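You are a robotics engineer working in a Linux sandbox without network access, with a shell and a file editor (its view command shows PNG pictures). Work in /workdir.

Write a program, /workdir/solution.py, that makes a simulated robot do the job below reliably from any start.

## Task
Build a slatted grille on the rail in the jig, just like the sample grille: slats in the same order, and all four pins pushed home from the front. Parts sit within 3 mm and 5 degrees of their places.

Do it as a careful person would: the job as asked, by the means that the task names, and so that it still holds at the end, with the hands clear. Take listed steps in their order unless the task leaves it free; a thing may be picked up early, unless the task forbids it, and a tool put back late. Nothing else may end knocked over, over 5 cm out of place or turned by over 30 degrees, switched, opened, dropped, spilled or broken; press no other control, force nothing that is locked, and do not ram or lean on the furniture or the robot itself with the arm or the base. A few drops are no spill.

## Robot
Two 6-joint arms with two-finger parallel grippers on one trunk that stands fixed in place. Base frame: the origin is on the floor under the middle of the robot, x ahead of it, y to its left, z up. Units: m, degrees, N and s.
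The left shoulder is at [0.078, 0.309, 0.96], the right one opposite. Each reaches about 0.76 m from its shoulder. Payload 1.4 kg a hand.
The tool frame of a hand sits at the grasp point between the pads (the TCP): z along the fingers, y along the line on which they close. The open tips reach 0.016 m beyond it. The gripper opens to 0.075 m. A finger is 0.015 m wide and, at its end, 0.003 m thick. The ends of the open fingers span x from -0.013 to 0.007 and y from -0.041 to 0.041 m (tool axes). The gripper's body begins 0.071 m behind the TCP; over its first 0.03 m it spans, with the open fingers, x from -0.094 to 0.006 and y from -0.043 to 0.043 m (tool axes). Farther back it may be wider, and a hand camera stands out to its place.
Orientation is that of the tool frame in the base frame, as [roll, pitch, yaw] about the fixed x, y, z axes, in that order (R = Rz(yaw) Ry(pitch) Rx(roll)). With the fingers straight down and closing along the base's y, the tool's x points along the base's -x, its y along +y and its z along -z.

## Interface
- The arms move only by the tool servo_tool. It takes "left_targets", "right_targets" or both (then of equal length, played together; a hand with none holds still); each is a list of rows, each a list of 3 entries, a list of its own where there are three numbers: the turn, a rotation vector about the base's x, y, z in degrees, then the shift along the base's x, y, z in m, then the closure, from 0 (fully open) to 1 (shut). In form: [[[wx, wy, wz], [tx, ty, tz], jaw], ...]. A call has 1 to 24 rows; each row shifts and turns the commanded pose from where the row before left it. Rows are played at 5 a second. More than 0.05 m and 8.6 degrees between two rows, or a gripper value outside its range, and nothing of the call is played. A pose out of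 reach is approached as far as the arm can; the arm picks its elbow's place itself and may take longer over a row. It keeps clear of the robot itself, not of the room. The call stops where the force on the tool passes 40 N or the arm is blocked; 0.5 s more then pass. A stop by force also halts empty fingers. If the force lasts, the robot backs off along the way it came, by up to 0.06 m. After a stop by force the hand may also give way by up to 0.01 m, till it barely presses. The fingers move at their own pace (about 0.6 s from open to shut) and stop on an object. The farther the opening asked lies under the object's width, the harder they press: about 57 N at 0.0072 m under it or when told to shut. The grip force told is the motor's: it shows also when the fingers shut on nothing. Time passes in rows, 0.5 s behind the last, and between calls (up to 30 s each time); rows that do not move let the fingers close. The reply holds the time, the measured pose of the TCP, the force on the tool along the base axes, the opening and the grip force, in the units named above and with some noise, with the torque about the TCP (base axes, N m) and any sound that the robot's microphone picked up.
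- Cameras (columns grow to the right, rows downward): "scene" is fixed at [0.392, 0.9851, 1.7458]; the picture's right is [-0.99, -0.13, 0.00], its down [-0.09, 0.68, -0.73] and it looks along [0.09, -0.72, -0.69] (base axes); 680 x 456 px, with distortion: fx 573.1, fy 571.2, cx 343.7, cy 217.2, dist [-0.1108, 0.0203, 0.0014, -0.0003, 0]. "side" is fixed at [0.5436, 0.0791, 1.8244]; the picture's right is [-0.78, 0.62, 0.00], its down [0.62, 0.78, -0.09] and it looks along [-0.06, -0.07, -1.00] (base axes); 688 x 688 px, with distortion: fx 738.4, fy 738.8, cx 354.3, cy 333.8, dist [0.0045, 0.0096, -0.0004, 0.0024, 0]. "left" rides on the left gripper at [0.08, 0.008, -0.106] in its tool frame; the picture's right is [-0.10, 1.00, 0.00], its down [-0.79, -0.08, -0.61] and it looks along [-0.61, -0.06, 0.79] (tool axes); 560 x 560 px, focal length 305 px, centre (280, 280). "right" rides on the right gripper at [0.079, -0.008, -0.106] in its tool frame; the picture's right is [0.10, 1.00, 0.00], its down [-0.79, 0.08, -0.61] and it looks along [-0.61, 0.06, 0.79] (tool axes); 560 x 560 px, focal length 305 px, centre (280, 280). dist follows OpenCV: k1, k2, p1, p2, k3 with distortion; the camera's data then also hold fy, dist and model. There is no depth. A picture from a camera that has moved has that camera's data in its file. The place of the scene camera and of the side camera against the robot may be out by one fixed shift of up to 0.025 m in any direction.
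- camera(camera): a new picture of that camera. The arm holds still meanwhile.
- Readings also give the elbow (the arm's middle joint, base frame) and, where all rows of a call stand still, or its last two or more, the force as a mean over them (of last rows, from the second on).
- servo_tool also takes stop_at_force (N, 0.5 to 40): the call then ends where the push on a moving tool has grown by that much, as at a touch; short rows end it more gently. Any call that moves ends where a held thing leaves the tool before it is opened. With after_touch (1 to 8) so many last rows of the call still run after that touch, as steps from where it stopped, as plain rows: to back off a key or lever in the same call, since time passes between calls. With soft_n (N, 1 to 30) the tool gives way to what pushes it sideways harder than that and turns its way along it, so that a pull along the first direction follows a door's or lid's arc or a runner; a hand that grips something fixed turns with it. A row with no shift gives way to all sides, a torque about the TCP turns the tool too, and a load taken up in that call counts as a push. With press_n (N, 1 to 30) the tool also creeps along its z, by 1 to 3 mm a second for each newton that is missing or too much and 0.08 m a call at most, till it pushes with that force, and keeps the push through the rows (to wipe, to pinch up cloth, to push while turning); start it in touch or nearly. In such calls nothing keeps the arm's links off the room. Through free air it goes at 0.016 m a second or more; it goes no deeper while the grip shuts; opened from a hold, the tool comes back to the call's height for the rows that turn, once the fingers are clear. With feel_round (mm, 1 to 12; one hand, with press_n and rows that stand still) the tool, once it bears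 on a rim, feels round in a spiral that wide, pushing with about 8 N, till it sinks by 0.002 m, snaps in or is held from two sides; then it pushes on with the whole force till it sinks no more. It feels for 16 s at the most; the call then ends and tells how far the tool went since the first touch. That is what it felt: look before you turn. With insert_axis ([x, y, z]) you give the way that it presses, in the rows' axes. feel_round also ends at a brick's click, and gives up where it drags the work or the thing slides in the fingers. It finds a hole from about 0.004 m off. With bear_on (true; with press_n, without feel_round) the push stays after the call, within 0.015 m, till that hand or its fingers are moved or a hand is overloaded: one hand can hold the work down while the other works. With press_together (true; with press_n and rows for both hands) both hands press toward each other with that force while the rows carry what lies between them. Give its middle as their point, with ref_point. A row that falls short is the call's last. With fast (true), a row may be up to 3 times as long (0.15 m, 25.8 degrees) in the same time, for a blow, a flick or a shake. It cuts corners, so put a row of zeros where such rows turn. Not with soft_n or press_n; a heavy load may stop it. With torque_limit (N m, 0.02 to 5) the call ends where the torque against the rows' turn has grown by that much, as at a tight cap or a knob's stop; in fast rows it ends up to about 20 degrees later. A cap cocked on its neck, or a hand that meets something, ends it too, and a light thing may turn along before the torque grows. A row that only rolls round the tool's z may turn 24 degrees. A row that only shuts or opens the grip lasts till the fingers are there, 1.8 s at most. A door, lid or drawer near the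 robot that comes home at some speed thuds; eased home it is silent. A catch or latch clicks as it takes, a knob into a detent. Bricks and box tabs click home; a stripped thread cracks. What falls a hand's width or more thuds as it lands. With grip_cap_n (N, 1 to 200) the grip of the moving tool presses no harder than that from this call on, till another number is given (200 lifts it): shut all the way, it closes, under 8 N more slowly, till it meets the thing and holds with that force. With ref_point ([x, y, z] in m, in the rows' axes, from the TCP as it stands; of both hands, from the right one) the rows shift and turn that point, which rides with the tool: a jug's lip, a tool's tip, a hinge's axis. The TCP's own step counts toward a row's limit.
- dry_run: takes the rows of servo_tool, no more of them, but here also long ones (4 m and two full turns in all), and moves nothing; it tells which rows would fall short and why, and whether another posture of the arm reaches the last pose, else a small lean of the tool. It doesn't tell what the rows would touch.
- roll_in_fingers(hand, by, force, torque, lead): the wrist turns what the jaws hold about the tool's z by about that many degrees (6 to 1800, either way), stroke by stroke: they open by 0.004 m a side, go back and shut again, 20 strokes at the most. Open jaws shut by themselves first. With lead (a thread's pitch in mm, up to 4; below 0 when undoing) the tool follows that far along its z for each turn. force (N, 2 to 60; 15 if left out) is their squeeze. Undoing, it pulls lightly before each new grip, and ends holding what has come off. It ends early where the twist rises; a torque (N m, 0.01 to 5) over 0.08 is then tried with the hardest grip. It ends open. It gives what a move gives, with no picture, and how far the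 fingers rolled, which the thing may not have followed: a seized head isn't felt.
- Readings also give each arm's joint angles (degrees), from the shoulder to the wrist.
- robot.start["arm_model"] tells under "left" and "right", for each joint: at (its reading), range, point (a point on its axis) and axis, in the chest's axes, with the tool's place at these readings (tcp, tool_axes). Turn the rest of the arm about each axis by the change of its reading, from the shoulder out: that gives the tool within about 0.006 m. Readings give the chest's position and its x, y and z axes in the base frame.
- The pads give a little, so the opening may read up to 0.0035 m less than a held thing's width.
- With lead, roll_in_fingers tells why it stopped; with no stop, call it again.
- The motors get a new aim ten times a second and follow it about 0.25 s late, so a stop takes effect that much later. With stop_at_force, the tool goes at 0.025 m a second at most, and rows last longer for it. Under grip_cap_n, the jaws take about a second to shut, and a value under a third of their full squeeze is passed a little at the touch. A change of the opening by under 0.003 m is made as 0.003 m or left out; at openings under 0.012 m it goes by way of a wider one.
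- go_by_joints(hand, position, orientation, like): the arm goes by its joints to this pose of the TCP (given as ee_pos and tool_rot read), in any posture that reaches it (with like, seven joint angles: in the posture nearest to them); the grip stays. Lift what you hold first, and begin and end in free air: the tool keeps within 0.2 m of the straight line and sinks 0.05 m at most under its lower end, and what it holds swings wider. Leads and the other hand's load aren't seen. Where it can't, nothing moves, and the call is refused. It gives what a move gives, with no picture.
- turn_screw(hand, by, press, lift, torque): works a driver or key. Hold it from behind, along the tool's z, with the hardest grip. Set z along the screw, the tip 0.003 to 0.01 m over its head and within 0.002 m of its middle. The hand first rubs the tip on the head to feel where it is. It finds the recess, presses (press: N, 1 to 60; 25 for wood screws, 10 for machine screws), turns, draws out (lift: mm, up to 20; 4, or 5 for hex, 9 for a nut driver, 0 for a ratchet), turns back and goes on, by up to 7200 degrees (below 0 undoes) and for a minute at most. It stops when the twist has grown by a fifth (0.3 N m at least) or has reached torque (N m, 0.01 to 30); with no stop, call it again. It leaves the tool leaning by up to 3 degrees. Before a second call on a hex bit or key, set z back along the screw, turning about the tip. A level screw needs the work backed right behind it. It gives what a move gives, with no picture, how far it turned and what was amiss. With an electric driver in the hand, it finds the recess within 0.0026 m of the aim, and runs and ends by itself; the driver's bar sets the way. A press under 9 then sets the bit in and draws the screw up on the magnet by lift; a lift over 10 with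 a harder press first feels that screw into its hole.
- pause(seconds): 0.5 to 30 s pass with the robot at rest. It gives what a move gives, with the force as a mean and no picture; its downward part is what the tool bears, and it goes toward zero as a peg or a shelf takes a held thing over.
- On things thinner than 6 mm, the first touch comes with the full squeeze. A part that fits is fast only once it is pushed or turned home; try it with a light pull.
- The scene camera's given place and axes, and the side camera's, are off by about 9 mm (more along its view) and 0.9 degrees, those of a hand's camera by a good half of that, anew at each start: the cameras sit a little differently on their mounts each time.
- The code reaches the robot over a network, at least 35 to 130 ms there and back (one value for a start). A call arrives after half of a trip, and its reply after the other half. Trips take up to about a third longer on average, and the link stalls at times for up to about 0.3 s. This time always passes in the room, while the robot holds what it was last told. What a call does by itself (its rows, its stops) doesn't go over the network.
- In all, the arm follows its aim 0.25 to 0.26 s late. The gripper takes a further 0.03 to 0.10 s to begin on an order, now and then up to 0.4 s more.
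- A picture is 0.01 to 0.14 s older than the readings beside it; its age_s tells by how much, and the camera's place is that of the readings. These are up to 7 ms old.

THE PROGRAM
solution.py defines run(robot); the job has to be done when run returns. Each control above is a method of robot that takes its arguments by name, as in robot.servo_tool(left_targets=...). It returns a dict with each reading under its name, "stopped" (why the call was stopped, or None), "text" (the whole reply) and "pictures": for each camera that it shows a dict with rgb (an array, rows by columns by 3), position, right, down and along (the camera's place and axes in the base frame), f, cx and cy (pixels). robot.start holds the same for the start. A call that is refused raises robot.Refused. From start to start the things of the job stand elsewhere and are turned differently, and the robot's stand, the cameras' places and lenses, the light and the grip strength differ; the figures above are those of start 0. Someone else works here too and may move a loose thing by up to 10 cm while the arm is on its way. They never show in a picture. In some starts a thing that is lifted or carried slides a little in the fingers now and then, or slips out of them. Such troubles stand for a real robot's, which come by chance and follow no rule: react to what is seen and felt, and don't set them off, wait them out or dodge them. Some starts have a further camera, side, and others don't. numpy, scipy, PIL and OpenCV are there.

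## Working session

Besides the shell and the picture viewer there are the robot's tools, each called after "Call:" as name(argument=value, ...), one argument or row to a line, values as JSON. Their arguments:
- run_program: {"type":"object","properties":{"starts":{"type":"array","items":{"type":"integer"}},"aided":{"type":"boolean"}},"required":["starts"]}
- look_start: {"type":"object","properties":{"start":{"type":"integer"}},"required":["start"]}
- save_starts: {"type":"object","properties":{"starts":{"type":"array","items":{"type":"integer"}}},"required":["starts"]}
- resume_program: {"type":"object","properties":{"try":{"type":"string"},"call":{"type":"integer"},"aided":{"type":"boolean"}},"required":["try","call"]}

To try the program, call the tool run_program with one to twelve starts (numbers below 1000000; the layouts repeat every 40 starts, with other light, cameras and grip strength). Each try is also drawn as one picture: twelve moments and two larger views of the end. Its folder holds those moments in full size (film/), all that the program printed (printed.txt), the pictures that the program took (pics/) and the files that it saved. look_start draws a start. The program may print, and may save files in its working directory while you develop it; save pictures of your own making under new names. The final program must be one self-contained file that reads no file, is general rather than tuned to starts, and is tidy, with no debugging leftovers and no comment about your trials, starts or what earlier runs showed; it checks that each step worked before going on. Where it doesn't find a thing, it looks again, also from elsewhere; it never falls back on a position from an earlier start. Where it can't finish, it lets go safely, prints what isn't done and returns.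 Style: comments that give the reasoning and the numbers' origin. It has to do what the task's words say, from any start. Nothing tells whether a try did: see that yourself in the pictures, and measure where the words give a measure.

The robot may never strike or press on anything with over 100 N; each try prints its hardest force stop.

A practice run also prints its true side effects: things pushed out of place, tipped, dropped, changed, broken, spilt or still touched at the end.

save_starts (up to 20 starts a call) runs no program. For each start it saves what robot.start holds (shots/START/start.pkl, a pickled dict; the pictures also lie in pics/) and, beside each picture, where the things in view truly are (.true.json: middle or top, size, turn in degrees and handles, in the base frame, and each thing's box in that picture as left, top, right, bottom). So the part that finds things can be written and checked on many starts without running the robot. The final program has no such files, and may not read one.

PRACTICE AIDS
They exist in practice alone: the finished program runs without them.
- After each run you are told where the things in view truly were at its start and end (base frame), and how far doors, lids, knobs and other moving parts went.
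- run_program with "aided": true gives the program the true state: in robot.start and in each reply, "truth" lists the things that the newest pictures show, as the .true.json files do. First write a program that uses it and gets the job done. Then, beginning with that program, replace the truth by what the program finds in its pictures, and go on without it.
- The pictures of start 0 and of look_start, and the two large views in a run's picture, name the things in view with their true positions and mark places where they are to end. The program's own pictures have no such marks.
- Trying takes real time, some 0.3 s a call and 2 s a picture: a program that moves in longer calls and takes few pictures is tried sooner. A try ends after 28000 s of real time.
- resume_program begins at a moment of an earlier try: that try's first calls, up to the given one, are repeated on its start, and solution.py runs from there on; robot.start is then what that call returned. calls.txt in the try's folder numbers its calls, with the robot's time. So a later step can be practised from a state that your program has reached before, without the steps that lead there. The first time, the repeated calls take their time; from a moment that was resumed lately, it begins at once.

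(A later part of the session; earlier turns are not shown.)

```bash
cd /workdir && cat src/30_arm.py src/40_vision.py
```

```text
# ----------------------------------------------------------------------------
# The arms: their shapes, their kinematics, and how they differ from their readings
# ----------------------------------------------------------------------------

TIP = np.array([(6.5, 0, 14.1), (-5.5, 0, 14.1)]) * MM  # the corners of a fingertip


def finger_shape(side):
    """A finger in the tool frame of the shut hand: a wedge with its flat back to the camera.
    The outline of that back, (y, z) below, was measured in the pictures of both hands."""
    outline = [(1.4, 14.1), (6.1, -14.3), (21.4, -50.8), (23.1, -62)]
    far = [-5.5, -31.5, -82, -97]
    shape = Shape()
    for (y0, z0), (y1, z1), x0, x1 in zip(outline, outline[1:], far, far[1:]):
        shape.hull([(x, side * w, z) for y, z, back in ((y0, z0, x0), (y1, z1, x1))
                    for x in (6.5, back) for w in (0, y)], ROBOT)
        if z1 > -60:
            shape.line((6.5, side * y0, z0), (6.5, side * y1, z1), X, side * Y, ROBOT)
    return shape.bulk((7, -96), (-side * 38, side * 24), (-62, -76), ROBOT).done()


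def palm_shape():
    """The gripper's plate and motors, and the camera on its rod, in the tool frame."""
    shape = Shape().bulk((7, -96), 48, (-69, -98), ROBOT)
    return shape.hull([(x - 44, y, z) for x, y in ring(33, 8) for z in (-98, -200)], ROBOT).done()


FINGERS = {side: finger_shape(side) for side in (1, -1)}
PALM = palm_shape()
LENS = Shape().bulk((64, 106), 26, (-94, -138), ROBOT).bulk((-20, 70), 14, (-106, -126), ROBOT).done()
WRIST = Shape().bulk((-35, 40), 44, 38, ROBOT).bulk((10, 108), 35, (25, 85), ROBOT).done()
FOREARM, UPPER_ARM = (Shape().hull([(x, y, z) for y, z in ring(46, 8) for x in (start, 285)], ROBOT).done()
                      for start in (-45, 30))
FULL_OPENING = 75 * MM


def chain(root, lengths, q):
    """The six link frames. Each link runs along its x; all angles zero is stretched out ahead.
    The joints turn about z (shoulder), three times y, z (wrist) and x (roll)."""
    frames, T = [], root
    for axis, length, angle in zip("zyyyzx", (0, *lengths, 0), q):
        c, s = math.cos(angle), math.sin(angle)
        if axis == "y":
            step = [[c, 0, s, length], [0, 1, 0, 0], [-s, 0, c, 0], [0, 0, 0, 1]]
        elif axis == "z":
            step = [[c, -s, 0, length], [s, c, 0, 0], [0, 0, 1, 0], [0, 0, 0, 1]]
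        else:
            step = [[1, 0, 0, length], [0, c, -s, 0], [0, s, c, 0], [0, 0, 0, 1]]
        T = T @ np.array(step)
        frames.append(T)
    return frames


def unchain(root, lengths, last):
    """The angles that put the last link at the given pose(s). Within the joints' ranges there
    is one answer; out of reach, the elbow comes out straight."""
    T = inv(root) @ last
    x, y, z = np.moveaxis(T[..., :3, 3], -1, 0)
    swing = np.arctan2(y, x)
    c, s = np.cos(swing)[..., None], np.sin(swing)[..., None]
    ahead, aside = c * T[..., 0, :3] + s * T[..., 1, :3], c * T[..., 1, :3] - s * T[..., 0, :3]
    pitch = np.arctan2(-T[..., 2, 0], ahead[..., 0])
    offset, upper, fore, wrist = lengths
    out, down = np.hypot(x, y) - offset - wrist * np.cos(pitch), -z - wrist * np.sin(pitch)
    elbow = np.arccos(np.clip((out ** 2 + down ** 2 - upper ** 2 - fore ** 2) / (2 * upper * fore), -1, 1))
    lift = np.arctan2(down, out) - np.arctan2(fore * np.sin(elbow), upper + fore * np.cos(elbow))
    return np.stack([swing, lift, elbow, pitch - lift - elbow, np.arcsin(np.clip(aside[..., 0], -1, 1)),
                     np.arctan2(-aside[..., 2], aside[..., 1])], -1)


class Arm:
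    """Joint angles q are always those of the readings; poses are the true ones unless they are
    called read. The difference is a table of errors, which the pictures keep improving."""

    OFFSET, SAG, FLOP, WANDER, PLAY, ROOT, MOUNT, JITTER = range(8)
    # What to expect of each row before the first picture, from calibrations of these arms.
    SPREAD = np.array([
        np.array([.5, .8, .8, 2.5, 2.5, 2.5]) * DEG,      # each joint's zero
        np.array([0, .015, .015, .1, .25, .3]) * DEG,     # its give per N m of gravity
        np.array([0, 0, 0, .05, .06, .06]) * DEG,         # its backlash, as gravity takes that up
        np.array([.03, .03, .03, .05, .05, .05]) * DEG,   # what is left, changing with the posture
        np.array([.13, .02, .02, .05, .05, .06]) * DEG,   # loose backlash, changing with any move
        np.r_[[6 * MM] * 3, [0.4 * DEG] * 3],             # where the arm is bolted on
        np.r_[4 * MM, 4 * MM, 7 * MM, [0.45 * DEG] * 3],  # the camera on its mount
        np.array([.25, .25, .25, 0, 0, .3]) * MM])        # each picture's own shift; last, the opening
    USUAL = np.zeros_like(SPREAD)
    USUAL[[SAG, FLOP, ROOT]] = np.array([[0, .042, .03, .38, .55, .2], [0, 0, 0, .13, .1, .08],
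                                         [0, 0, 0, 0, -0.9, 0]]) * DEG
    SURPRISE = np.array([.4, .4, .4, .8, .8, .8]) * DEG  # what is left at the worst
    EASY = np.array([0, -50, 80, 20, 0, 0]) * DEG       # the middle of the working postures
    STIFFNESS = np.array([80, 80, 80, 10, 10, 10])      # N m per radian, from the force readings
    LEVERS = np.array([0.6, 0.6, 0.45, 0.25, 0.2, 0.13])  # most that the hand moves per radian, m

    def __init__(self, name, start, belief):
        self.name, self.side = name, 1 if name == "left" else -1
        model = start["arm_model"][name]
        used = np.any(model["axis"], axis=1)
        axes, points = np.array(model["axis"])[used], np.add(model["point"], start["chest position"])[used]
        tool = from_axes(np.add(model["tcp"], start["chest position"]), model["tool_axes"])
        wrist = points[4] + axes[4] * np.dot(points[5] - points[4], axes[4])
        self.root = pose([*points[0, :2], points[1, 2]])
        self.lengths = np.linalg.norm(np.diff([self.root[:3, 3], *points[1:4], wrist], axis=0), axis=1)
        self.flange = spin(Y, 90) @ pose(-at(inv(tool), wrist))
        self.q = self.angles(tool)
        signs = np.sign(np.sum(self.axes(chain(self.root, self.lengths, self.q)) * axes, 1))
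        travel = (np.array(model["range"]) - np.array(model["at"])[:, None])[used] * DEG
        self.low, self.high = np.sort(self.q[:, None] + signs[:, None] * travel).T
        self.low[2] = 0  # the elbow is never bent backward
        self.parked = np.array([self.side * 15, -115, 95, 75, 0, 0]) * DEG  # drawn back, high and aside
        self.command = self.read_pose(start)
        self.mount = inv(self.command) @ camera_pose(start["pictures"][name])
        self.width = self.opening = start[name + "_gripper_width"]
        self.held = None
        # How far the joints settle from their commands here, and how far those lie beyond, to push.
        self.droop = self.lean = np.zeros(6)
        self.belief = belief
        self.index = belief.add(self, self.SPREAD.size).reshape(self.SPREAD.shape)
        self.forget()

    def forget(self):
        self.state, self.sighted = self.USUAL.copy(), False
        self.belief.loosen(self.index.ravel(), np.diag(self.SPREAD.ravel() ** 2), keep=0)

    def read_pose(self, reply):
        turn = Rotation.from_euler("xyz", reply[self.name + "_tool_rot"], degrees=True)
        return pose(reply[self.name + "_ee_pos"], turn.as_matrix())

    def angles(self, read):
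        return unchain(self.root, self.lengths, read @ inv(self.flange))

    def as_read(self, q):
        return chain(self.root, self.lengths, q)[-1] @ self.flange

    @staticmethod
    def axes(frames):
        return np.array([T[:3, column] for T, column in zip(frames, (2, 1, 1, 1, 2, 0))])

    def factors(self, q):
        """What each row of joint errors is multiplied by. The gravity torques are those of
        links of 1.2 and 1 kg and a wrist and hand of 1.5 kg; only their proportions matter."""
        _, lift, elbow, bend, yaw, roll = np.moveaxis(q, -1, 0)
        pitch = lift + elbow + bend
        factors = np.ones(q.shape[:-1] + (5, 6))
        torque = factors[..., self.SAG, :]
        torque[..., 5] = 0.06 * (np.cos(pitch) * np.sin(roll) - np.sin(pitch) * np.sin(yaw) * np.cos(roll))
        torque[..., 4] = -0.5 * np.sin(pitch) * np.sin(yaw)
        torque[..., 3] = np.cos(pitch) * (1.07 + 0.5 * np.cos(yaw)) + 0.23 * np.sin(pitch)
        torque[..., 2] = torque[..., 3] + 5.1 * np.cos(lift + elbow)
        torque[..., 1] = torque[..., 2] + 8.2 * np.cos(lift)
        factors[..., self.FLOP, :] = np.tanh(torque / 0.1)
        return factors

    def error(self, q):
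        return np.sum(self.factors(q) * self.state[:5], -2)

    def build(self):
        return nudged(self.root, self.state[self.ROOT]), self.lengths

    def frames(self, q):
        return chain(*self.build(), q + self.error(q))

    def place(self, q=None):
        """The tool's true pose."""
        return self.frames(self.q if q is None else q)[-1] @ self.flange

    def aim(self):
        """The true pose that the tool was last sent to."""
        return self.place(self.angles(self.command) + self.droop - self.lean)

    def leaning(self, point, force):
        """How far the commands must lie beyond the joints for a force at a point."""
        frames = self.frames(self.q)
        levers = point - np.array(frames)[:, :3, 3]
        return np.sum(self.axes(frames) * np.cross(levers, force), 1) / self.STIFFNESS

    def solve(self, tool):
        """The angles for true pose(s) of the tool; see room() for whether they can be reached."""
        q = true = unchain(*self.build(), tool @ inv(self.flange))
        for _ in range(3):
            q = true - self.error(q)
        return q

    def room(self, q):
        """The least angle left to a joint's end, by the readings or in truth."""
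        true = q + self.error(q)
        return np.minimum(np.minimum(q, true) - self.low, self.high - np.maximum(q, true)).min(-1)

    def lens(self):
        """The camera's true pose in the tool frame."""
        return nudged(self.mount, self.state[self.MOUNT]) @ pose(self.state[self.JITTER, :3])

    def derivative(self, size):
        """The tool's twist by each unknown of the belief."""
        frames = self.frames(self.q)
        back = inv(frames[-1] @ self.flange)
        frames = [back @ T for T in frames]
        axes = self.axes(frames)
        joints = np.c_[np.cross([T[:3, 3] for T in frames], axes), axes].T
        own = np.zeros((6,) + self.state.shape)
        own[:, :5] = joints[:, None] * self.factors(self.q)
        own[:, self.ROOT] = adjoint(back @ self.build()[0])
        full = np.zeros((6, size))
        full[:, self.index] = own
        return full

    corrected = staticmethod(np.add)

    def take(self, reply):
        self.moved_to(self.read_pose(reply))
        self.width, self.force = reply[self.name + "_gripper_width"], np.array(reply[self.name + "_wrist_force"])

    def moved_to(self, read):
        """Takes a new reading. What the error table doesn't model fades with the way gone."""
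        q = self.angles(read)
        way = np.abs(q - self.q).max() / DEG
        for row, keep in ((self.WANDER, np.exp(-way / 40)), (self.PLAY, np.exp(-way)), (self.JITTER, 0)):
            self.state[row] *= keep
            self.belief.loosen(self.index[row], np.diag((1 - keep ** 2) * self.SPREAD[row] ** 2), keep)
        self.q = q

    def shapes(self, q, width):
        """From the fingers back to the upper arm."""
        frames = self.frames(q)
        return hand_shapes(frames[-1] @ self.flange, width) \
            + [(WRIST, frames[3]), (FOREARM, frames[2]), (UPPER_ARM, frames[1])]

    def clearance(self, space, q, enough, width=None):
        """The arm's least gap to a space and to its own upper arm. Without a width for the
        fingers, the hand is taken as it is, with what it holds."""
        *shapes, (_, upper) = self.shapes(q, self.width if width is None else width)
        tool = shapes[2][1]
        if width is None and self.held:
            shapes.append((self.held.shape, tool @ self.held.state))
        return space.clearance(shapes, min(enough, UPPER_ARM.solids[0].distance(LENS.corners, inv(upper) @ tool)))


def hand_shapes(tool, width):
    return [(FINGERS[side], tool @ pose(Y * side * width / 2)) for side in (1, -1)] \
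        + [(PALM, tool), (LENS, tool)]


def camera_pose(data):
    return from_axes(data["position"], [data["right"], data["down"], data["along"]])


# ----------------------------------------------------------------------------
# Pictures: where a shape's edges should be, and where the picture has them
# ----------------------------------------------------------------------------

def ramp(value, zero, one):
    return np.clip((value - zero) / (one - zero), 0, 1)


class Pinhole:
    f, centre = 1.0, np.zeros(2)

    def project(self, points):
        return points[..., :2] / np.maximum(points[..., 2:], 1e-4) * self.f + self.centre

    def rays(self, pixels):
        return np.c_[(pixels - self.centre) / self.f, np.ones(len(pixels))]


class Picture(Pinhole):
    """A hand camera's picture, with how well each pixel suits each material."""

    def __init__(self, data):
        self.f = data["f"]
        self.centre = np.array([data["cx"], data["cy"]]) - 0.5  # pixel centres at whole numbers
        raw = np.asarray(data["rgb"], np.float32)
        self.size = np.array(raw.shape[1::-1])
        self.rgb = cv2.GaussianBlur(raw, (0, 0), 0.6)
        self.soft = cv2.GaussianBlur(raw, (0, 0), 1.0)
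        self.suits = self.classify(self.soft)

    @staticmethod
    def classify(rgb):
        """Ratios of the channels hardly change with the light. In the plane of log(R/G) and
        log(G/B), beech and walnut lie at about 35 degrees and the fixtures' pine at 65."""
        light = rgb.max(-1)
        some = rgb[::6, ::6].reshape(-1, 3) + 4
        tint = some / some[:, 1:2]
        greys = tint[np.argsort(np.ptp(tint, axis=1))[:len(tint) // 2]]  # hand, bench and floor
        rgb = rgb / np.median(greys, 0)
        r, g, b = np.moveaxis(np.log(rgb + 4), -1, 0)
        hue = np.degrees(np.arctan2(g - b, r - g))
        chroma = np.hypot(g - b, r - g)
        # Bright faces go pale, and at last white.
        wood = np.max([ramp(chroma, 0.18, 0.33), ramp(rgb[..., 0] - rgb[..., 2], 22, 42),
                       ramp(light, 225, 250) * ramp(r - b, 0.02, 0.1)], 0)
        red = wood * ramp(hue, 0, 15) * ramp(hue, 56, 46)
        around = cv2.medianBlur(light.astype(np.uint8), 51) + 1.0
        suits = np.ones((8,) + hue.shape, np.float32)
        suits[BEECH] = np.maximum(red, wood * ramp(light, 245, 254)) * ramp(light, 25, 60)
        suits[PINE] = wood * ramp(hue, 44, 54) * ramp(hue, 105, 90)
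        suits[WHITE] = ramp(chroma, 0.3, 0.17) * ramp(rgb[..., 0] - rgb[..., 2], 42, 22) \
            * (ramp(light, 45, 90) + ramp(light / around, 1.05, 1.35)) / 2
        suits[WALNUT] = ramp(r - b, 0.08, 0.3) * ramp(hue, 60, 48) * ramp(light, 240, 170)
        suits[BLUE] = ramp(b - r, 0.0, 0.25)
        suits[ROBOT] = ramp(chroma, 0.45, 0.25)
        return suits

    def holds(self, pixels, margin=0):
        return np.all((pixels >= margin) & (pixels <= self.size - 1 - margin), axis=-1)

    def suit(self, material, pixels):
        u, v = np.moveaxis(np.clip(np.rint(pixels), 0, self.size - 1).astype(int), -1, 0)
        return self.suits[material, v, u]


def cast(picture, scene, pixels):
    """Depth, material, face normal and number of the nearest shape behind each pixel.
    The scene is a list of (shape, pose in the camera's frame)."""
    rays = picture.rays(pixels)
    depth = np.full(len(rays), np.inf)
    material, owner = np.zeros(len(rays), int), np.full(len(rays), -1)
    normal = np.zeros((len(rays), 3))
    u, v = pixels.T

    def within(points, among):
        if points[:, 2].max() < 0.01:
            return among[:0]
        if points[:, 2].min() < 0.01:
            return among
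        seen = picture.project(points)
        (u0, v0), (u1, v1) = seen.min(0), seen.max(0)
        return among[(u[among] >= u0) & (u[among] <= u1) & (v[among] >= v0) & (v[among] <= v1)]

    for number, (shape, T) in enumerate(scene):
        near = within(at(T, shape.corners), np.arange(len(rays)))
        for solid in shape.solids if len(near) else ():
            i = within(at(T, solid.corners), near)
            if not len(i):
                continue
            faces = solid.planes[:, :3] @ T[:3, :3].T
            slope = rays[i] @ faces.T
            reach = (faces @ T[:3, 3] - solid.planes[:, 3]) / np.where(slope == 0, 1e-12, slope)
            enter = np.where(slope < 0, reach, -np.inf)
            face, first = enter.argmax(1), enter.max(1)
            hit = (first < np.where(slope >= 0, reach, np.inf).min(1)) & (first > 0) & (first < depth[i])
            i = i[hit]
            depth[i], normal[i] = first[hit], faces[face[hit]]
            material[i], owner[i] = solid.material, number
    return depth, material, normal, owner


class Edges:
    """Samples along those edges of a scene that the camera should see."""

    SPACING = 4.0  # px between samples, about the width of the strip that each one averages
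    PEAKS = 4      # colour steps kept for each sample

    def __init__(self, picture, scene, wanted):
        self.picture = picture
        parts = [self.sample(number, *scene[number]) for number in wanted]
        (self.owner, self.index, self.line, self.local, place, self.pixel, self.across, lines,
         inward) = map(np.concatenate, zip(*parts))
        own, inner = lines[:, 13].astype(int), lines[:, 14].astype(int)
        offsets = (0, -1.5, 1.5, -4, 4)
        depth, stuff, normal, _ = (a.reshape((5, -1) + a.shape[1:]) for a in cast(
            picture, scene, np.vstack([self.pixel + k * self.across for k in offsets])))
        open_view = depth[0] > place[:, 2] - 2 * MM
        beside_robot = ((stuff == ROBOT) & (depth < place[:, 2])).any(0) & (own != ROBOT)
        self.sides = stuff[1:3].T.copy()
        patch = inner >= 0
        self.sides[patch] = np.where(inward[:, None], np.c_[own, inner], np.c_[inner, own])[patch]
        self.crease = self.sides[:, 0] == self.sides[:, 1]
        flush = self.crease & (np.sum(normal[1] * normal[2], 1) > 0.8)
        self.keep(open_view & ~flush & ~beside_robot & (self.sides == own[:, None]).any(1))

    def keep(self, mask):
        for name, value in vars(self).items():
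            if isinstance(value, np.ndarray):
                setattr(self, name, value[mask])

    def sample(self, number, shape, T):
        picture, eye = self.picture, inv(T)[:3, 3]
        place = at(T, shape.points)
        i = np.flatnonzero((place[:, 2] > 0.03) & picture.holds(picture.project(place), 3))
        lines = shape.lines[shape.line_of[i]]
        way = unit(lines[:, 3:6] - lines[:, :3])
        along = picture.project(place[i] + way @ T[:3, :3].T * shape.STEP) - picture.project(place[i])
        stride = np.clip(np.rint(self.SPACING / (np.linalg.norm(along, axis=1) + 1e-6)), 1, 999)
        sight = unit(eye - shape.points[i])
        face1, face2 = np.sum(sight * lines[:, 6:9], 1), np.sum(sight * lines[:, 9:12], 1)
        facing = np.where(lines[:, 14] >= 0, face1 > 0.3, np.maximum(face1, face2) > 0)
        use = facing & (shape.rank[i] % stride == 0)
        i, lines, way, along, sight, face1, face2 = (
            a[use] for a in (i, lines, way, along, sight, face1, face2))
        # A rounded edge shows a little inside the sharp corner: as an outline where the line
        # of sight grazes the rounding, as a crease at the rounding's middle.
        corner = lines[:, 6:9] + lines[:, 9:12]
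        graze = unit(np.cross(sight, way))
        graze *= np.sign(np.sum(graze * corner, 1))[:, None]
        outline = (np.minimum(face1, face2) < 0)[:, None]
        local = shape.points[i] + lines[:, 12:13] * (np.where(outline, graze, unit(corner)) - corner)
        place = at(T, local)
        pixel = picture.project(place)
        across = unit(along[:, ::-1] * (1, -1))
        inward = np.sum((picture.project(at(T, local + MM * lines[:, 9:12])) - pixel) * across, 1) > 0
        return (np.full(len(i), number), i, number * 1000 + shape.line_of[i], local, place, pixel,
                across, lines, inward)

    def search(self, reach):
        """Finds the colour steps within reach (px) across each sample. Sets their distances
        from the sample and how much each looks like the edge that is looked for (0 to 1)."""
        picture = self.picture
        reach = np.broadcast_to(reach, len(self.pixel))
        half = int(np.ceil(reach.max(initial=1))) + 3
        steps = np.arange(-half, half + 0.1, 0.5)
        spots = self.pixel[:, None] + steps[:, None] * self.across[:, None]
        if not len(spots):
            self.found = self.merit = np.zeros((0, self.PEAKS))
            return self
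        along = (self.across[:, ::-1] * (1, -1))[:, None]
        strip = np.mean([cv2.remap(picture.rgb, (spots + k * along).astype(np.float32), None,
                                   cv2.INTER_LINEAR, borderMode=cv2.BORDER_REPLICATE)
                         for k in (-1.2, 0, 1.2)], 0)
        change = np.linalg.norm(np.roll(strip, -2, 1) - np.roll(strip, 2, 1), axis=2)
        before, after = np.roll(change, 1, 1), np.roll(change, -1, 1)
        contrast = change / (np.linalg.norm(strip, axis=2) + 40)
        suit = (0.2 + 0.8 * picture.suit(self.sides[:, :1], np.roll(spots, 4, 1))) \
            * (0.2 + 0.8 * picture.suit(self.sides[:, 1:], np.roll(spots, -4, 1)))
        peak = (change > before) & (change >= after) & (np.abs(steps) <= reach[:, None])
        merit = peak * picture.holds(spots, 2) * suit * np.sqrt(ramp(contrast, 0.035, 0.3))
        best = np.argsort(-merit, 1)[:, :self.PEAKS]
        middle = steps + 0.25 * (after - before) / np.maximum(2 * change - before - after, 1e-6)
        self.found, self.merit = (np.take_along_axis(a, best, 1) for a in (middle, merit))
        return self

    def moved(self, scene):
        """How far each sample has moved across its edge with the scene's present poses (px),
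        and the derivative of that by a twist of the camera."""
        place = np.empty_like(self.local)
        for number in np.unique(self.owner):
            mine = self.owner == number
            place[mine] = at(scene[number][1], self.local[mine])
        offset = np.sum((self.picture.project(place) - self.pixel) * self.across, 1)
        depth = np.maximum(place[:, 2:], 0.01)
        pull = np.c_[self.across, -np.sum(self.across * place[:, :2] / depth, 1)] * self.picture.f / depth
        return offset, -np.c_[pull, np.cross(place, pull)]

    def match(self, offset, spread):
        """Each sample's distance to its likeliest colour step, and the trust in that pairing."""
        gap = self.found - offset[:, None]
        odds = self.merit * np.exp(-0.5 * (gap / np.reshape(spread, (-1, 1))) ** 2)
        best = odds.argmax(1)[:, None]
        gap, top = (np.take_along_axis(a, best, 1)[:, 0] for a in (gap, odds))
        return gap, top / (odds.sum(1) + 0.15)
```

```bash
cd /workdir && cat src/50_belief.py src/55_find.py src/60_space.py
```

```text
# ----------------------------------------------------------------------------
# One Kalman filter holds the arms' errors and the poses of all things
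# ----------------------------------------------------------------------------

class Belief:
    """The joint covariance of the states of its members, arms and bodies."""

    def __init__(self):
        self.members, self.cov = [], np.zeros((0, 0))

    def add(self, member, size):
        self.members.append(member)
        self.cov = np.pad(self.cov, (0, size))
        return np.arange(len(self.cov) - size, len(self.cov))

    def loosen(self, index, cov, keep=1.0):
        """Keeps that share of the old error, and adds a new one."""
        self.cov[index] *= keep
        self.cov[:, index] *= keep
        self.cov[np.ix_(index, index)] += cov


def doubt(mm, degrees, axes=None):
    """A pose's covariance in its own axes, from spreads along and about the given axes."""
    cov = np.diag(np.r_[np.ones(3) * mm * MM, np.ones(3) * degrees * DEG] ** 2)
    return cov if axes is None else adjoint(axes) @ cov @ adjoint(axes).T


def level(T):
    """The bench's axes, in the frame T."""
    return pose(rotation=T[:3, :3].T)


class Body:
    """A thing. Its state is its pose on what carries it: a fixture, a hand or the bench."""

    def __init__(self, kind, belief):
        self.kind, self.shape, self.belief = kind, kind.shape, belief
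        self.index = belief.add(self, 6)
        self.state, self.parent, self.home = np.eye(4), None, None
        self.known = self.built = False

    def put(self, T, cov, parent=None):
        self.state = inv(parent.place()) @ T if parent else T
        self.parent, self.known = parent, True
        self.belief.loosen(self.index, cov, keep=0)
        return self

    def loosen(self, cov):
        self.belief.loosen(self.index, cov)

    def rename(self, same):
        """Turns the body's frame in a way that leaves its shape as it is."""
        self.state = self.state @ same
        cov, turn = self.belief.cov, adjoint(inv(same))
        cov[self.index] = turn @ cov[self.index]
        cov[:, self.index] = cov[:, self.index] @ turn.T

    def place(self):
        return self.parent.place() @ self.state if self.parent else self.state

    def derivative(self, size):
        full = np.zeros((6, size))
        full[:, self.index] = np.eye(6)
        return full + adjoint(inv(self.state)) @ self.parent.derivative(size) if self.parent else full

    corrected = staticmethod(nudged)


class Finger:
    """Seen by the hand's own camera, the fingers tell how that sits on its mount."""

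    def __init__(self, arm, side):
        self.arm, self.shape, self.way = arm, FINGERS[side], Y * side / 2

    def on_tool(self):
        return pose(self.way * (self.arm.width + self.arm.state[-1, -1]))

    def place(self):
        return self.arm.place() @ self.on_tool()

    def derivative(self, size):
        full = adjoint(inv(self.on_tool())) @ self.arm.derivative(size)
        full[:3, self.arm.index[-1, -1]] = self.way
        return full


class Shot(Picture):
    """A picture with its camera's pose, which follows the arm's state until it is frozen."""

    def __init__(self, data, arm):
        super().__init__(data)
        self.arm, self.frozen = arm, None
        self.scenery = []  # what hides things, in the camera's frame

    def place(self):
        return self.arm.place() @ self.arm.lens() if self.frozen is None else self.frozen

    def derivative(self, size):
        if self.frozen is not None:
            return np.zeros((6, size))
        full = adjoint(inv(self.arm.lens())) @ self.arm.derivative(size)
        full[:, self.arm.index[Arm.MOUNT]] = np.eye(6)
        full[:3, self.arm.index[Arm.JITTER, :3]] = np.eye(3)
        return full

    def scene(self, things):
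        back = inv(self.place())
        return [(thing.shape, back @ thing.place()) for thing in things] + self.scenery

    def links(self, things, size):
        """For each thing, the camera's twist against it by each unknown."""
        camera = self.derivative(size)
        return [camera - adjoint(T) @ thing.derivative(size) for thing, (_, T) in zip(things, self.scene(things))]


class Fit:
    """Moves a belief's members until the edges of the given things lie on those in the shots.
    Pairings are loose at first and tighten to a pixel. Then either keep() or undo()."""

    ROUNDS = ((12, 9, 7, 5), (4, 3, 2.2), (1.6, 1.2, 1, 1))  # px
    NOISE = 0.8  # px, the scatter of single samples

    def __init__(self, belief, shots, things, guesses=(), rounds=ROUNDS):
        self.belief, self.things = belief, things
        self.prior = [member.state for member in belief.members]
        self.size = len(belief.cov)
        self.change, self.information = np.zeros(self.size), np.zeros_like(belief.cov)
        for _ in range(3 if guesses else 0):
            self.start_from(shots[0], guesses)
        widest = np.inf
        for spreads in rounds:
            if widest > spreads[-1] or spreads is rounds[-1]:
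                edges = [self.sample(shot, spreads[0]) for shot in shots]
                widest = max(found.spread.max(initial=1) for found in edges)
                for spread in spreads:
                    if spread <= max(widest, spreads[-1]):
                        self.step(shots, edges, spread)
        self.judge(shots, edges)

    def solve(self, terms):
        """Terms are (link, information, pull) of the camera's twist against a thing."""
        self.information = sum(link.T @ weight @ link for link, weight, _ in terms)
        pull = sum(link.T @ pull for link, _, pull in terms) + self.information @ self.change
        cov = self.belief.cov
        self.apply(cov @ np.linalg.solve(np.eye(self.size) + self.information @ cov, pull))

    def apply(self, change):
        self.change = change
        for member, state in zip(self.belief.members, self.prior):
            member.state = member.corrected(state, change[member.index])

    def start_from(self, shot, guesses):
        """Guesses are rough poses of things in the camera's frame; they only set the start."""
        terms = []
        for thing, link, (_, T) in zip(self.things, shot.links(self.things, self.size), shot.scene(self.things)):
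            if thing in guesses:
                weight = np.linalg.inv(doubt(2, 1, T))
                terms.append((link, weight, -weight @ adjoint(T) @ twist_between(T, guesses[thing])))
        self.solve(terms)

    def sample(self, shot, most):
        scene = shot.scene(self.things)
        edges = Edges(shot, scene, range(len(self.things)))
        slope = edges.moved(scene)[1]
        cov = np.array([link @ self.belief.cov @ link.T for link in shot.links(self.things, self.size)])
        edges.spread = np.sqrt(1 + np.einsum("ni,nij,nj->n", slope, cov[edges.owner], slope))
        # The samples of one edge share its errors, so a long edge counts as a few samples only.
        _, line, count = np.unique(edges.line, return_inverse=True, return_counts=True)
        edges.share = 1 / (1 + count[line] / 4)
        return edges.search(2.5 * np.minimum(edges.spread, most) + 1)

    def step(self, shots, all_edges, most):
        terms = []
        for shot, edges in zip(shots, all_edges):
            spread = np.minimum(edges.spread, most)
            offset, slope = edges.moved(shot.scene(self.things))
            gap, trust = edges.match(offset, spread)
            weighted = slope.T * trust * edges.share / (self.NOISE * spread) ** 2
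            for number, link in enumerate(shot.links(self.things, self.size)):
                mine = edges.owner == number
                terms.append((link, weighted[:, mine] @ slope[mine], weighted[:, mine] @ gap[mine]))
        self.solve(terms)

    def judge(self, shots, all_edges):
        """Sets how much of each thing's edges was in view, and the share of that which was found,
        also for its two ends and its middle apart. Creases between faces of one colour often
        don't show, so they count less."""
        seen, found = np.zeros((2, len(self.things), 3))
        half = np.array([np.abs(thing.shape.solids[0].corners[:, 1]).max() for thing in self.things])
        for shot, edges in zip(shots, all_edges):
            offset = edges.moved(shot.scene(self.things))[0]
            trust = edges.match(offset, 1.0)[1]
            weight = np.sqrt(edges.share) * np.where(edges.crease, 0.3, 1)
            zone = edges.owner, np.digitize(edges.local[:, 1] / half[edges.owner], (-0.93, 0.93))
            np.add.at(seen, zone, weight)
            np.add.at(found, zone, weight * ramp(trust, 0.2, 0.55))
            shot.debug = (edges, offset, None, trust)  #DBG
        self.seen = dict(zip(self.things, seen.sum(1)))
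        self.agreement = dict(zip(self.things, found.sum(1) / (seen.sum(1) + 1e-9)))
        self.weakest = dict(zip(self.things, (found / (seen + 0.5)).min(1)))

    def overall(self, things):
        return sum(self.agreement[thing] * self.seen[thing] for thing in things) \
            / (sum(self.seen[thing] for thing in things) + 1e-9)

    def keep(self):
        cov = self.belief.cov
        cov = np.linalg.solve(np.eye(self.size) + cov @ self.information, cov)
        self.belief.cov = (cov + cov.T) / 2

    def undo(self):
        self.apply(np.zeros(self.size))


def polish(shots, kind, T, cov):
    """Fits one thing alone to frozen shots. Gives its pose, its agreement (marked down where
    little of it is in view), and the agreement of its weakest end."""
    body = Body(kind, Belief()).put(T, cov)
    fit = Fit(body.belief, shots, [body], rounds=((7, 5, 4), (3, 2.5, 2), (1.6, 1.2, 1)))
    return body.place(), fit.agreement[body] * fit.seen[body] / (fit.seen[body] + 1.5), fit.weakest[body]


# ----------------------------------------------------------------------------
# Finding a thing whose place is unknown, by the colours on both sides of its outline
# ----------------------------------------------------------------------------

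def carried(T, points):
    """at() for many poses."""
    return np.einsum("hij,nj->hni", T[:, :3, :3], points, optimize=True) + T[:, None, :3, 3]


class Scan:
    """Scores poses of a kind of thing in frozen shots. Pixels that show the robot, or a known
    thing of the colour that is looked for, tell nothing."""

    COARSE = 4  # px to a cell of the map of known things

    def __init__(self, shots):
        self.shots, self.taken = shots, []
        for shot in shots:
            columns, rows = (np.arange(self.COARSE / 2, n, self.COARSE) for n in shot.size)
            cells = np.stack(np.meshgrid(columns, rows), -1)
            self.taken.append(cast(shot, shot.scenery, cells.reshape(-1, 2))[1].reshape(cells.shape[:2]))

    def colours(self, number, T, points, material):
        """How well the points suit their material in a shot, and whether they are in view."""
        shot, taken = self.shots[number], self.taken[number]
        pixels = shot.project(carried(inv(shot.place()) @ T, points))
        u, v = np.moveaxis(np.clip(pixels, 0, shot.size - 1).astype(int) // self.COARSE, -1, 0)
        known = taken[v, u]
        return shot.suit(material, pixels), shot.holds(pixels) & (known != ROBOT) & (known != material)

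    def filled(self, shape, T):
        """A quick test: has the thing's core the right colour wherever it is in view?"""
        core = [(solid.corners.mean(0) * 0.6 + corner * 0.4, solid.material)
                for solid in shape.solids for corner in solid.corners[::len(solid.corners) // 4 + 1]]
        points, material = map(np.array, zip(*core))
        suits, valid = np.swapaxes([self.colours(n, T, points, material) for n in range(len(self.shots))], 0, 1)
        return np.sum(suits * valid, (0, 2)) / (np.sum(valid, (0, 2)) + 0.5)

    def shown(self, shape, T):
        """The share of the thing's edges that is in view in the best of the shots."""
        return max(self.colours(n, T[None], shape.points, ROBOT)[1].mean() for n in range(len(self.shots)))

    def shade(self, kind, T):
        """Beech and walnut have one hue, but walnut is darker than the fixtures' pine. Gives the
        log of that ratio, in the shot where the thing glints least."""
        corners = kind.shape.solids[0].corners
        core = at(T, corners.mean(0) + np.outer(np.linspace(-0.6, 0.6, 9), Y * corners[:, 1].max()))
        shades = [colour_at(shot, core)[0] - np.log(np.percentile(shot.soft[shot.suits[PINE] > 0.8, 0], 60))
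                  for shot in self.shots if np.sum(shot.suits[PINE] > 0.8) > 200]
        return min((shade for shade in shades if not np.isnan(shade)), default=-0.4)

    def outlined(self, shape, T, gap):
        """The share of the outline with the thing's colour inside it and another outside."""
        plain = np.flatnonzero(shape.lines[shape.line_of, 14] < 0)
        i = plain[np.linspace(0, len(plain) - 1, 70).astype(int)]
        lines, points = shape.lines[shape.line_of[i]], shape.points[i]
        material, outward = lines[:, 13].astype(int), unit(lines[:, 6:9] + lines[:, 9:12])
        inward = min(gap, 0.7 * np.ptp(shape.corners, axis=0).min())
        hits = count = 0
        for number, shot in enumerate(self.shots):
            eye = np.einsum("hji,hj->hi", T[:, :3, :3], shot.place()[:3, 3] - T[:, :3, 3])
            front1, front2 = (eye @ n.T > np.sum(points * n, 1) for n in (lines[:, 6:9], lines[:, 9:12]))
            inside, valid = self.colours(number, T, points - inward * outward, material)
            outside, beyond = self.colours(number, T, points + gap * outward, material)
            use = (front1 != front2) & valid
            hits += np.sum(use * inside * (1 - np.where(beyond, outside, 0.3)), 1)
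            count += np.sum(use + 0.15 * (front1 != front2), 1) / 1.15
        return hits / np.maximum(count, 1)

    def on_bench(self, kind, area, most):
        """The likeliest poses of a thing at rest in an area ((x, y) low and high), best first."""
        shape = kind.rough
        size = np.sort(np.ptp(shape.corners, axis=0))
        step = np.clip(size[1] / 3, 4 * MM, 12 * MM)
        turn = min(2.5 * step / size[2], 0.5)
        spots = np.mgrid[area[0][0]:area[1][0]:step, area[0][1]:area[1][1]:step].reshape(2, -1).T
        spots = poses(np.c_[spots, np.full(len(spots), BENCH)], np.zeros(3))
        found = []
        for rest in kind.rests:
            first = shape.solids[0]
            middle = at(rest, first.corners.mean(0))[None] * Z
            suit = [np.prod(self.colours(n, spots, middle, first.material), 0) for n in range(len(self.shots))]
            likely = spots[np.argsort(-np.sum(suit, 0)[:, 0])[:min(np.sum(np.max(suit, 0) > 0.3), 2000)]]
            T = (likely[:, None] @ poses(np.zeros(3), np.outer(np.arange(0, 2 * np.pi, turn), Z)) @ rest)
            T = T.reshape(-1, 4, 4)
            T = T[np.argsort(-self.filled(shape, T))[:12000]]
            score = self.outlined(shape, T, step)
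            for _ in range(most):
                if score.max(initial=0) > 0.2:
                    best = T[score.argmax()]
                    score[np.linalg.norm(T[:, :3, 3] - best[:3, 3], axis=1) < size[2] / 5] = 0
                    found.append(self.climb(shape, best, step, turn))
        return sorted(found, key=lambda entry: -entry[0])[:most]

    def by_screws(self, kind, most):
        """Like on_bench(), for a fixture: it is turned about each blue spot that may be its screw."""
        shot, eye = self.shots[0], self.shots[0].place()[:3, 3]
        blue = np.log(shot.rgb[..., 2] + 4) - np.log(shot.rgb[..., 0] + 4)
        spot = (cv2.GaussianBlur(blue, (0, 0), 1.5) - cv2.GaussianBlur(blue, (0, 0), 4)) \
            * cv2.GaussianBlur(shot.suits[PINE], (0, 0), 5) * (0.3 + shot.suits[BLUE])
        v, u = np.nonzero((spot == cv2.dilate(spot, np.ones((9, 9)))) & (spot > 0.01))
        rays = shot.rays(np.c_[u, v][np.argsort(-spot[v, u])[:16]]) @ shot.place()[:3, :3].T
        turns, found = np.outer(np.arange(0, 360, 2) * DEG, Z), []
        for ray in rays[rays[:, 2] < -0.1]:
            T = np.vstack([poses(eye + ray * (BENCH + screw[2] - eye[2]) / ray[2], turns) @ pose(-screw)
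                           for screw in kind.shape.screws if screw[0] < 0])
            score = self.outlined(kind.rough, T, 8 * MM)
            found.append((score.max(), T[score.argmax()]))
        return sorted(found, key=lambda entry: -entry[0])[:most]

    def climb(self, shape, T, step, turn):
        moves = np.array(list(itertools.product((0, -1, 1), repeat=3)))
        for scale in (0.5, 0.5, 0.5, 0.25, 0.25, 0.12):
            tries = poses(T[:3, 3] + moves * (1, 1, 0) * step * scale, moves * Z * turn * scale) \
                @ pose(rotation=T[:3, :3])
            score = (self.outlined(shape, tries, step) + self.outlined(shape, tries, step / 2.5)) / 2
            T = tries[score.argmax()]
        return score.max(), T


def colour_at(shot, points):
    """The median log colour over the last axis of the points, of those that aren't hidden;
    NaN where all are."""
    seen = at(inv(shot.place()), points).reshape(-1, 3)
    pixels = shot.project(seen)
    clear = shot.holds(pixels) & (cast(shot, shot.scenery, pixels)[0] > seen[:, 2] - 4 * MM)
    u, v = np.clip(np.rint(pixels), 0, shot.size - 1).astype(int).T
    colours = np.ma.array(np.log(shot.rgb[v, u] + 4), mask=np.repeat(~clear, 3)).reshape(np.shape(points))
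    return np.ma.median(colours, -2).filled(np.nan)


def read_slats(shot, T):
    """The sample's slats from the bottom up, and the least contrast that this order rests on
    (0 or less: no order fits). Against the stiles beside them, white slats are bluer and walnut
    ones darker; the order is the one that puts those slats where that is most so."""
    heights = np.arange(2 * SHOULDER - 1) + RAIL_TOP + 0.5
    slats, stiles = (colour_at(shot, at(T, [[np.array([x, y, z]) * MM for y in across] for z in heights]))
                     for x, across in ((-3, range(-55, 56, 10)), (-9, (-91, -83, 83, 91))))
    change = slats - stiles
    if np.isnan(change).any():
        return None, 0
    signs = {WHITE: change[:, 2] - change[:, 0], WALNUT: -change[:, 1], BEECH: 0 * heights}
    totals = {material: np.r_[0, np.cumsum(sign)] for material, sign in signs.items()}

    def bands(order):
        tops = np.cumsum([SLAT_WIDTH[material] for material in order])
        return zip(order, np.r_[0, tops], tops)

    orders = ([WHITE if i in white else WALNUT if i in dark else BEECH for i in range(11)]
              for white in itertools.combinations(range(11), SLAT_COUNT[WHITE])
              for dark in itertools.combinations(set(range(11)) - set(white), SLAT_COUNT[WALNUT]))
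    order = max(orders, key=lambda order: sum(totals[m][b] - totals[m][a] for m, a, b in bands(order)))
    contrasts = []
    for material in (WHITE, WALNUT):
        means = np.array([signs[material][a + 3:b - 3].mean() for _, a, b in bands(order)])
        contrasts.append(means[np.equal(order, material)].min() - means[np.not_equal(order, material)].max())
    return order, min(contrasts)


# ----------------------------------------------------------------------------
# Free space and paths through it
# ----------------------------------------------------------------------------

class Space:
    """The bench and a scene of shapes to keep clear of."""

    def __init__(self, scene):
        self.solids = [(solid, inv(T)) for shape, T in scene for solid in shape.solids]
        corners = [at(T, solid.corners) for shape, T in scene for solid in shape.solids]
        self.low = np.reshape([points.min(0) for points in corners], (-1, 3))
        self.high = np.reshape([points.max(0) for points in corners], (-1, 3))

    def near(self, points, reach):
        return np.flatnonzero(np.maximum(self.low - points.max(0), points.min(0) - self.high).max(1) < reach)

    def clearance(self, shapes, enough, bench=BENCH):
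        """The least gap to the shapes, up to enough."""
        least = enough
        for shape, T in shapes:
            corners = at(T, shape.corners)
            least = min(least, corners[:, 2].min() - bench)
            for solid in shape.solids if len(self.near(corners, least)) else ():
                for i in self.near(at(T, solid.corners), least):
                    other, back = self.solids[i]
                    relative = back @ T
                    least = min(least, other.distance(solid.probes, relative),
                                solid.distance(other.probes, inv(relative)))
            if least < -5 * MM:
                break
        return least


class Route:
    """A path for one arm in joint space: straight if that is free, else by two random trees
    that grow toward each other (RRT-Connect), shortened afterwards."""

    MARGIN = 16 * MM  # the moving arm strays from its path by up to a centimetre

    def __init__(self, arm, space, start, goal, front, random):
        self.arm, self.space, self.front, self.random = arm, space, front, random
        self.ends = [(q, self.gap(q)) for q in (start, goal)]
        self.growth = 0.08

    def gap(self, q):
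        """What the hand holds also stays behind the bench's front, so that it can't fall to the floor."""
        arm = self.arm
        inside = (arm.place(q) @ arm.held.state)[0, 3] - self.front if arm.held else np.inf
        return arm.clearance(self.space, q, min(inside, 60 * MM))

    def spare(self, q):
        """Ends may lie closer to things than the margin; it grows with the way from them."""
        return self.gap(q) - min(self.MARGIN, *(gap - 2 * MM + self.growth * stride(q, end) for end, gap in self.ends))

    def advance(self, a, b):
        """The share of the straight way from a to b that is free."""
        done = share = 0.0
        while done < 1:
            spare = self.spare(a + share * (b - a))
            if spare < 0:
                break
            done, share = share, min(1.0, share + (spare + 8 * MM) / (stride(a, b) + 1e-9))
        return done

    def find(self):
        """The shorter of two paths, or None. Trees that don't meet soon seldom do, so they
        are begun afresh, with less margin near the ends."""
        (start, _), (goal, _) = self.ends
        if self.advance(start, goal) == 1:
            return [start, goal]
        paths = itertools.islice(filter(None, (self.grow(start, goal) for _ in range(20))), 2)
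        return min(map(self.shorten, paths), key=lambda path: stride(np.diff(path, axis=0), 0).sum(), default=None)

    def grow(self, start, goal):
        trees = [[[start]], [[goal]]]  # each a list of paths from its root
        for attempt in range(150):
            aim = start + ramp(self.random.random(), 0.2, 0.8) * (goal - start) + (0, -0.2, -0.1, 0, 0, 0) \
                + self.random.normal(size=6) * self.random.uniform(0.03, 0.2) / np.maximum(Arm.LEVERS, 0.3)
            aim = np.clip(aim, self.arm.low + 0.2, self.arm.high - 0.2)
            halves = []
            for tree in trees[::(-1) ** attempt]:
                path = min(tree, key=lambda path: stride(path[-1], aim))
                share = self.advance(path[-1], aim)
                aim = path[-1] + (share if share == 1 else 0.7 * share) * (aim - path[-1])
                halves.append(path + [aim])
                if stride(path[-1], aim) > 5 * MM:
                    tree.append(halves[-1])
            if share == 1:
                first, second = halves[::(-1) ** attempt]
                return first + second[-2::-1]
        self.growth *= 0.8
        return None

    def shorten(self, path):
        for _ in range(30):
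            marks = np.r_[0, np.cumsum(stride(np.diff(path, axis=0), 0))]
            cuts = np.sort(np.clip(self.random.uniform(-0.15, 1.15, 2), 0, 1)) * marks[-1]
            a, b = np.transpose([np.interp(cuts, marks, angles) for angles in np.transpose(path)])
            if np.any((marks > cuts[0]) & (marks < cuts[1])) and self.advance(a, b) == 1:
                path = [*np.compress(marks < cuts[0], path, 0), a, b, *np.compress(marks > cuts[1], path, 0)]
        return path


def stride(a, b):
    """The most that the hand moves between two postures."""
    return np.abs(a - b) @ Arm.LEVERS
```

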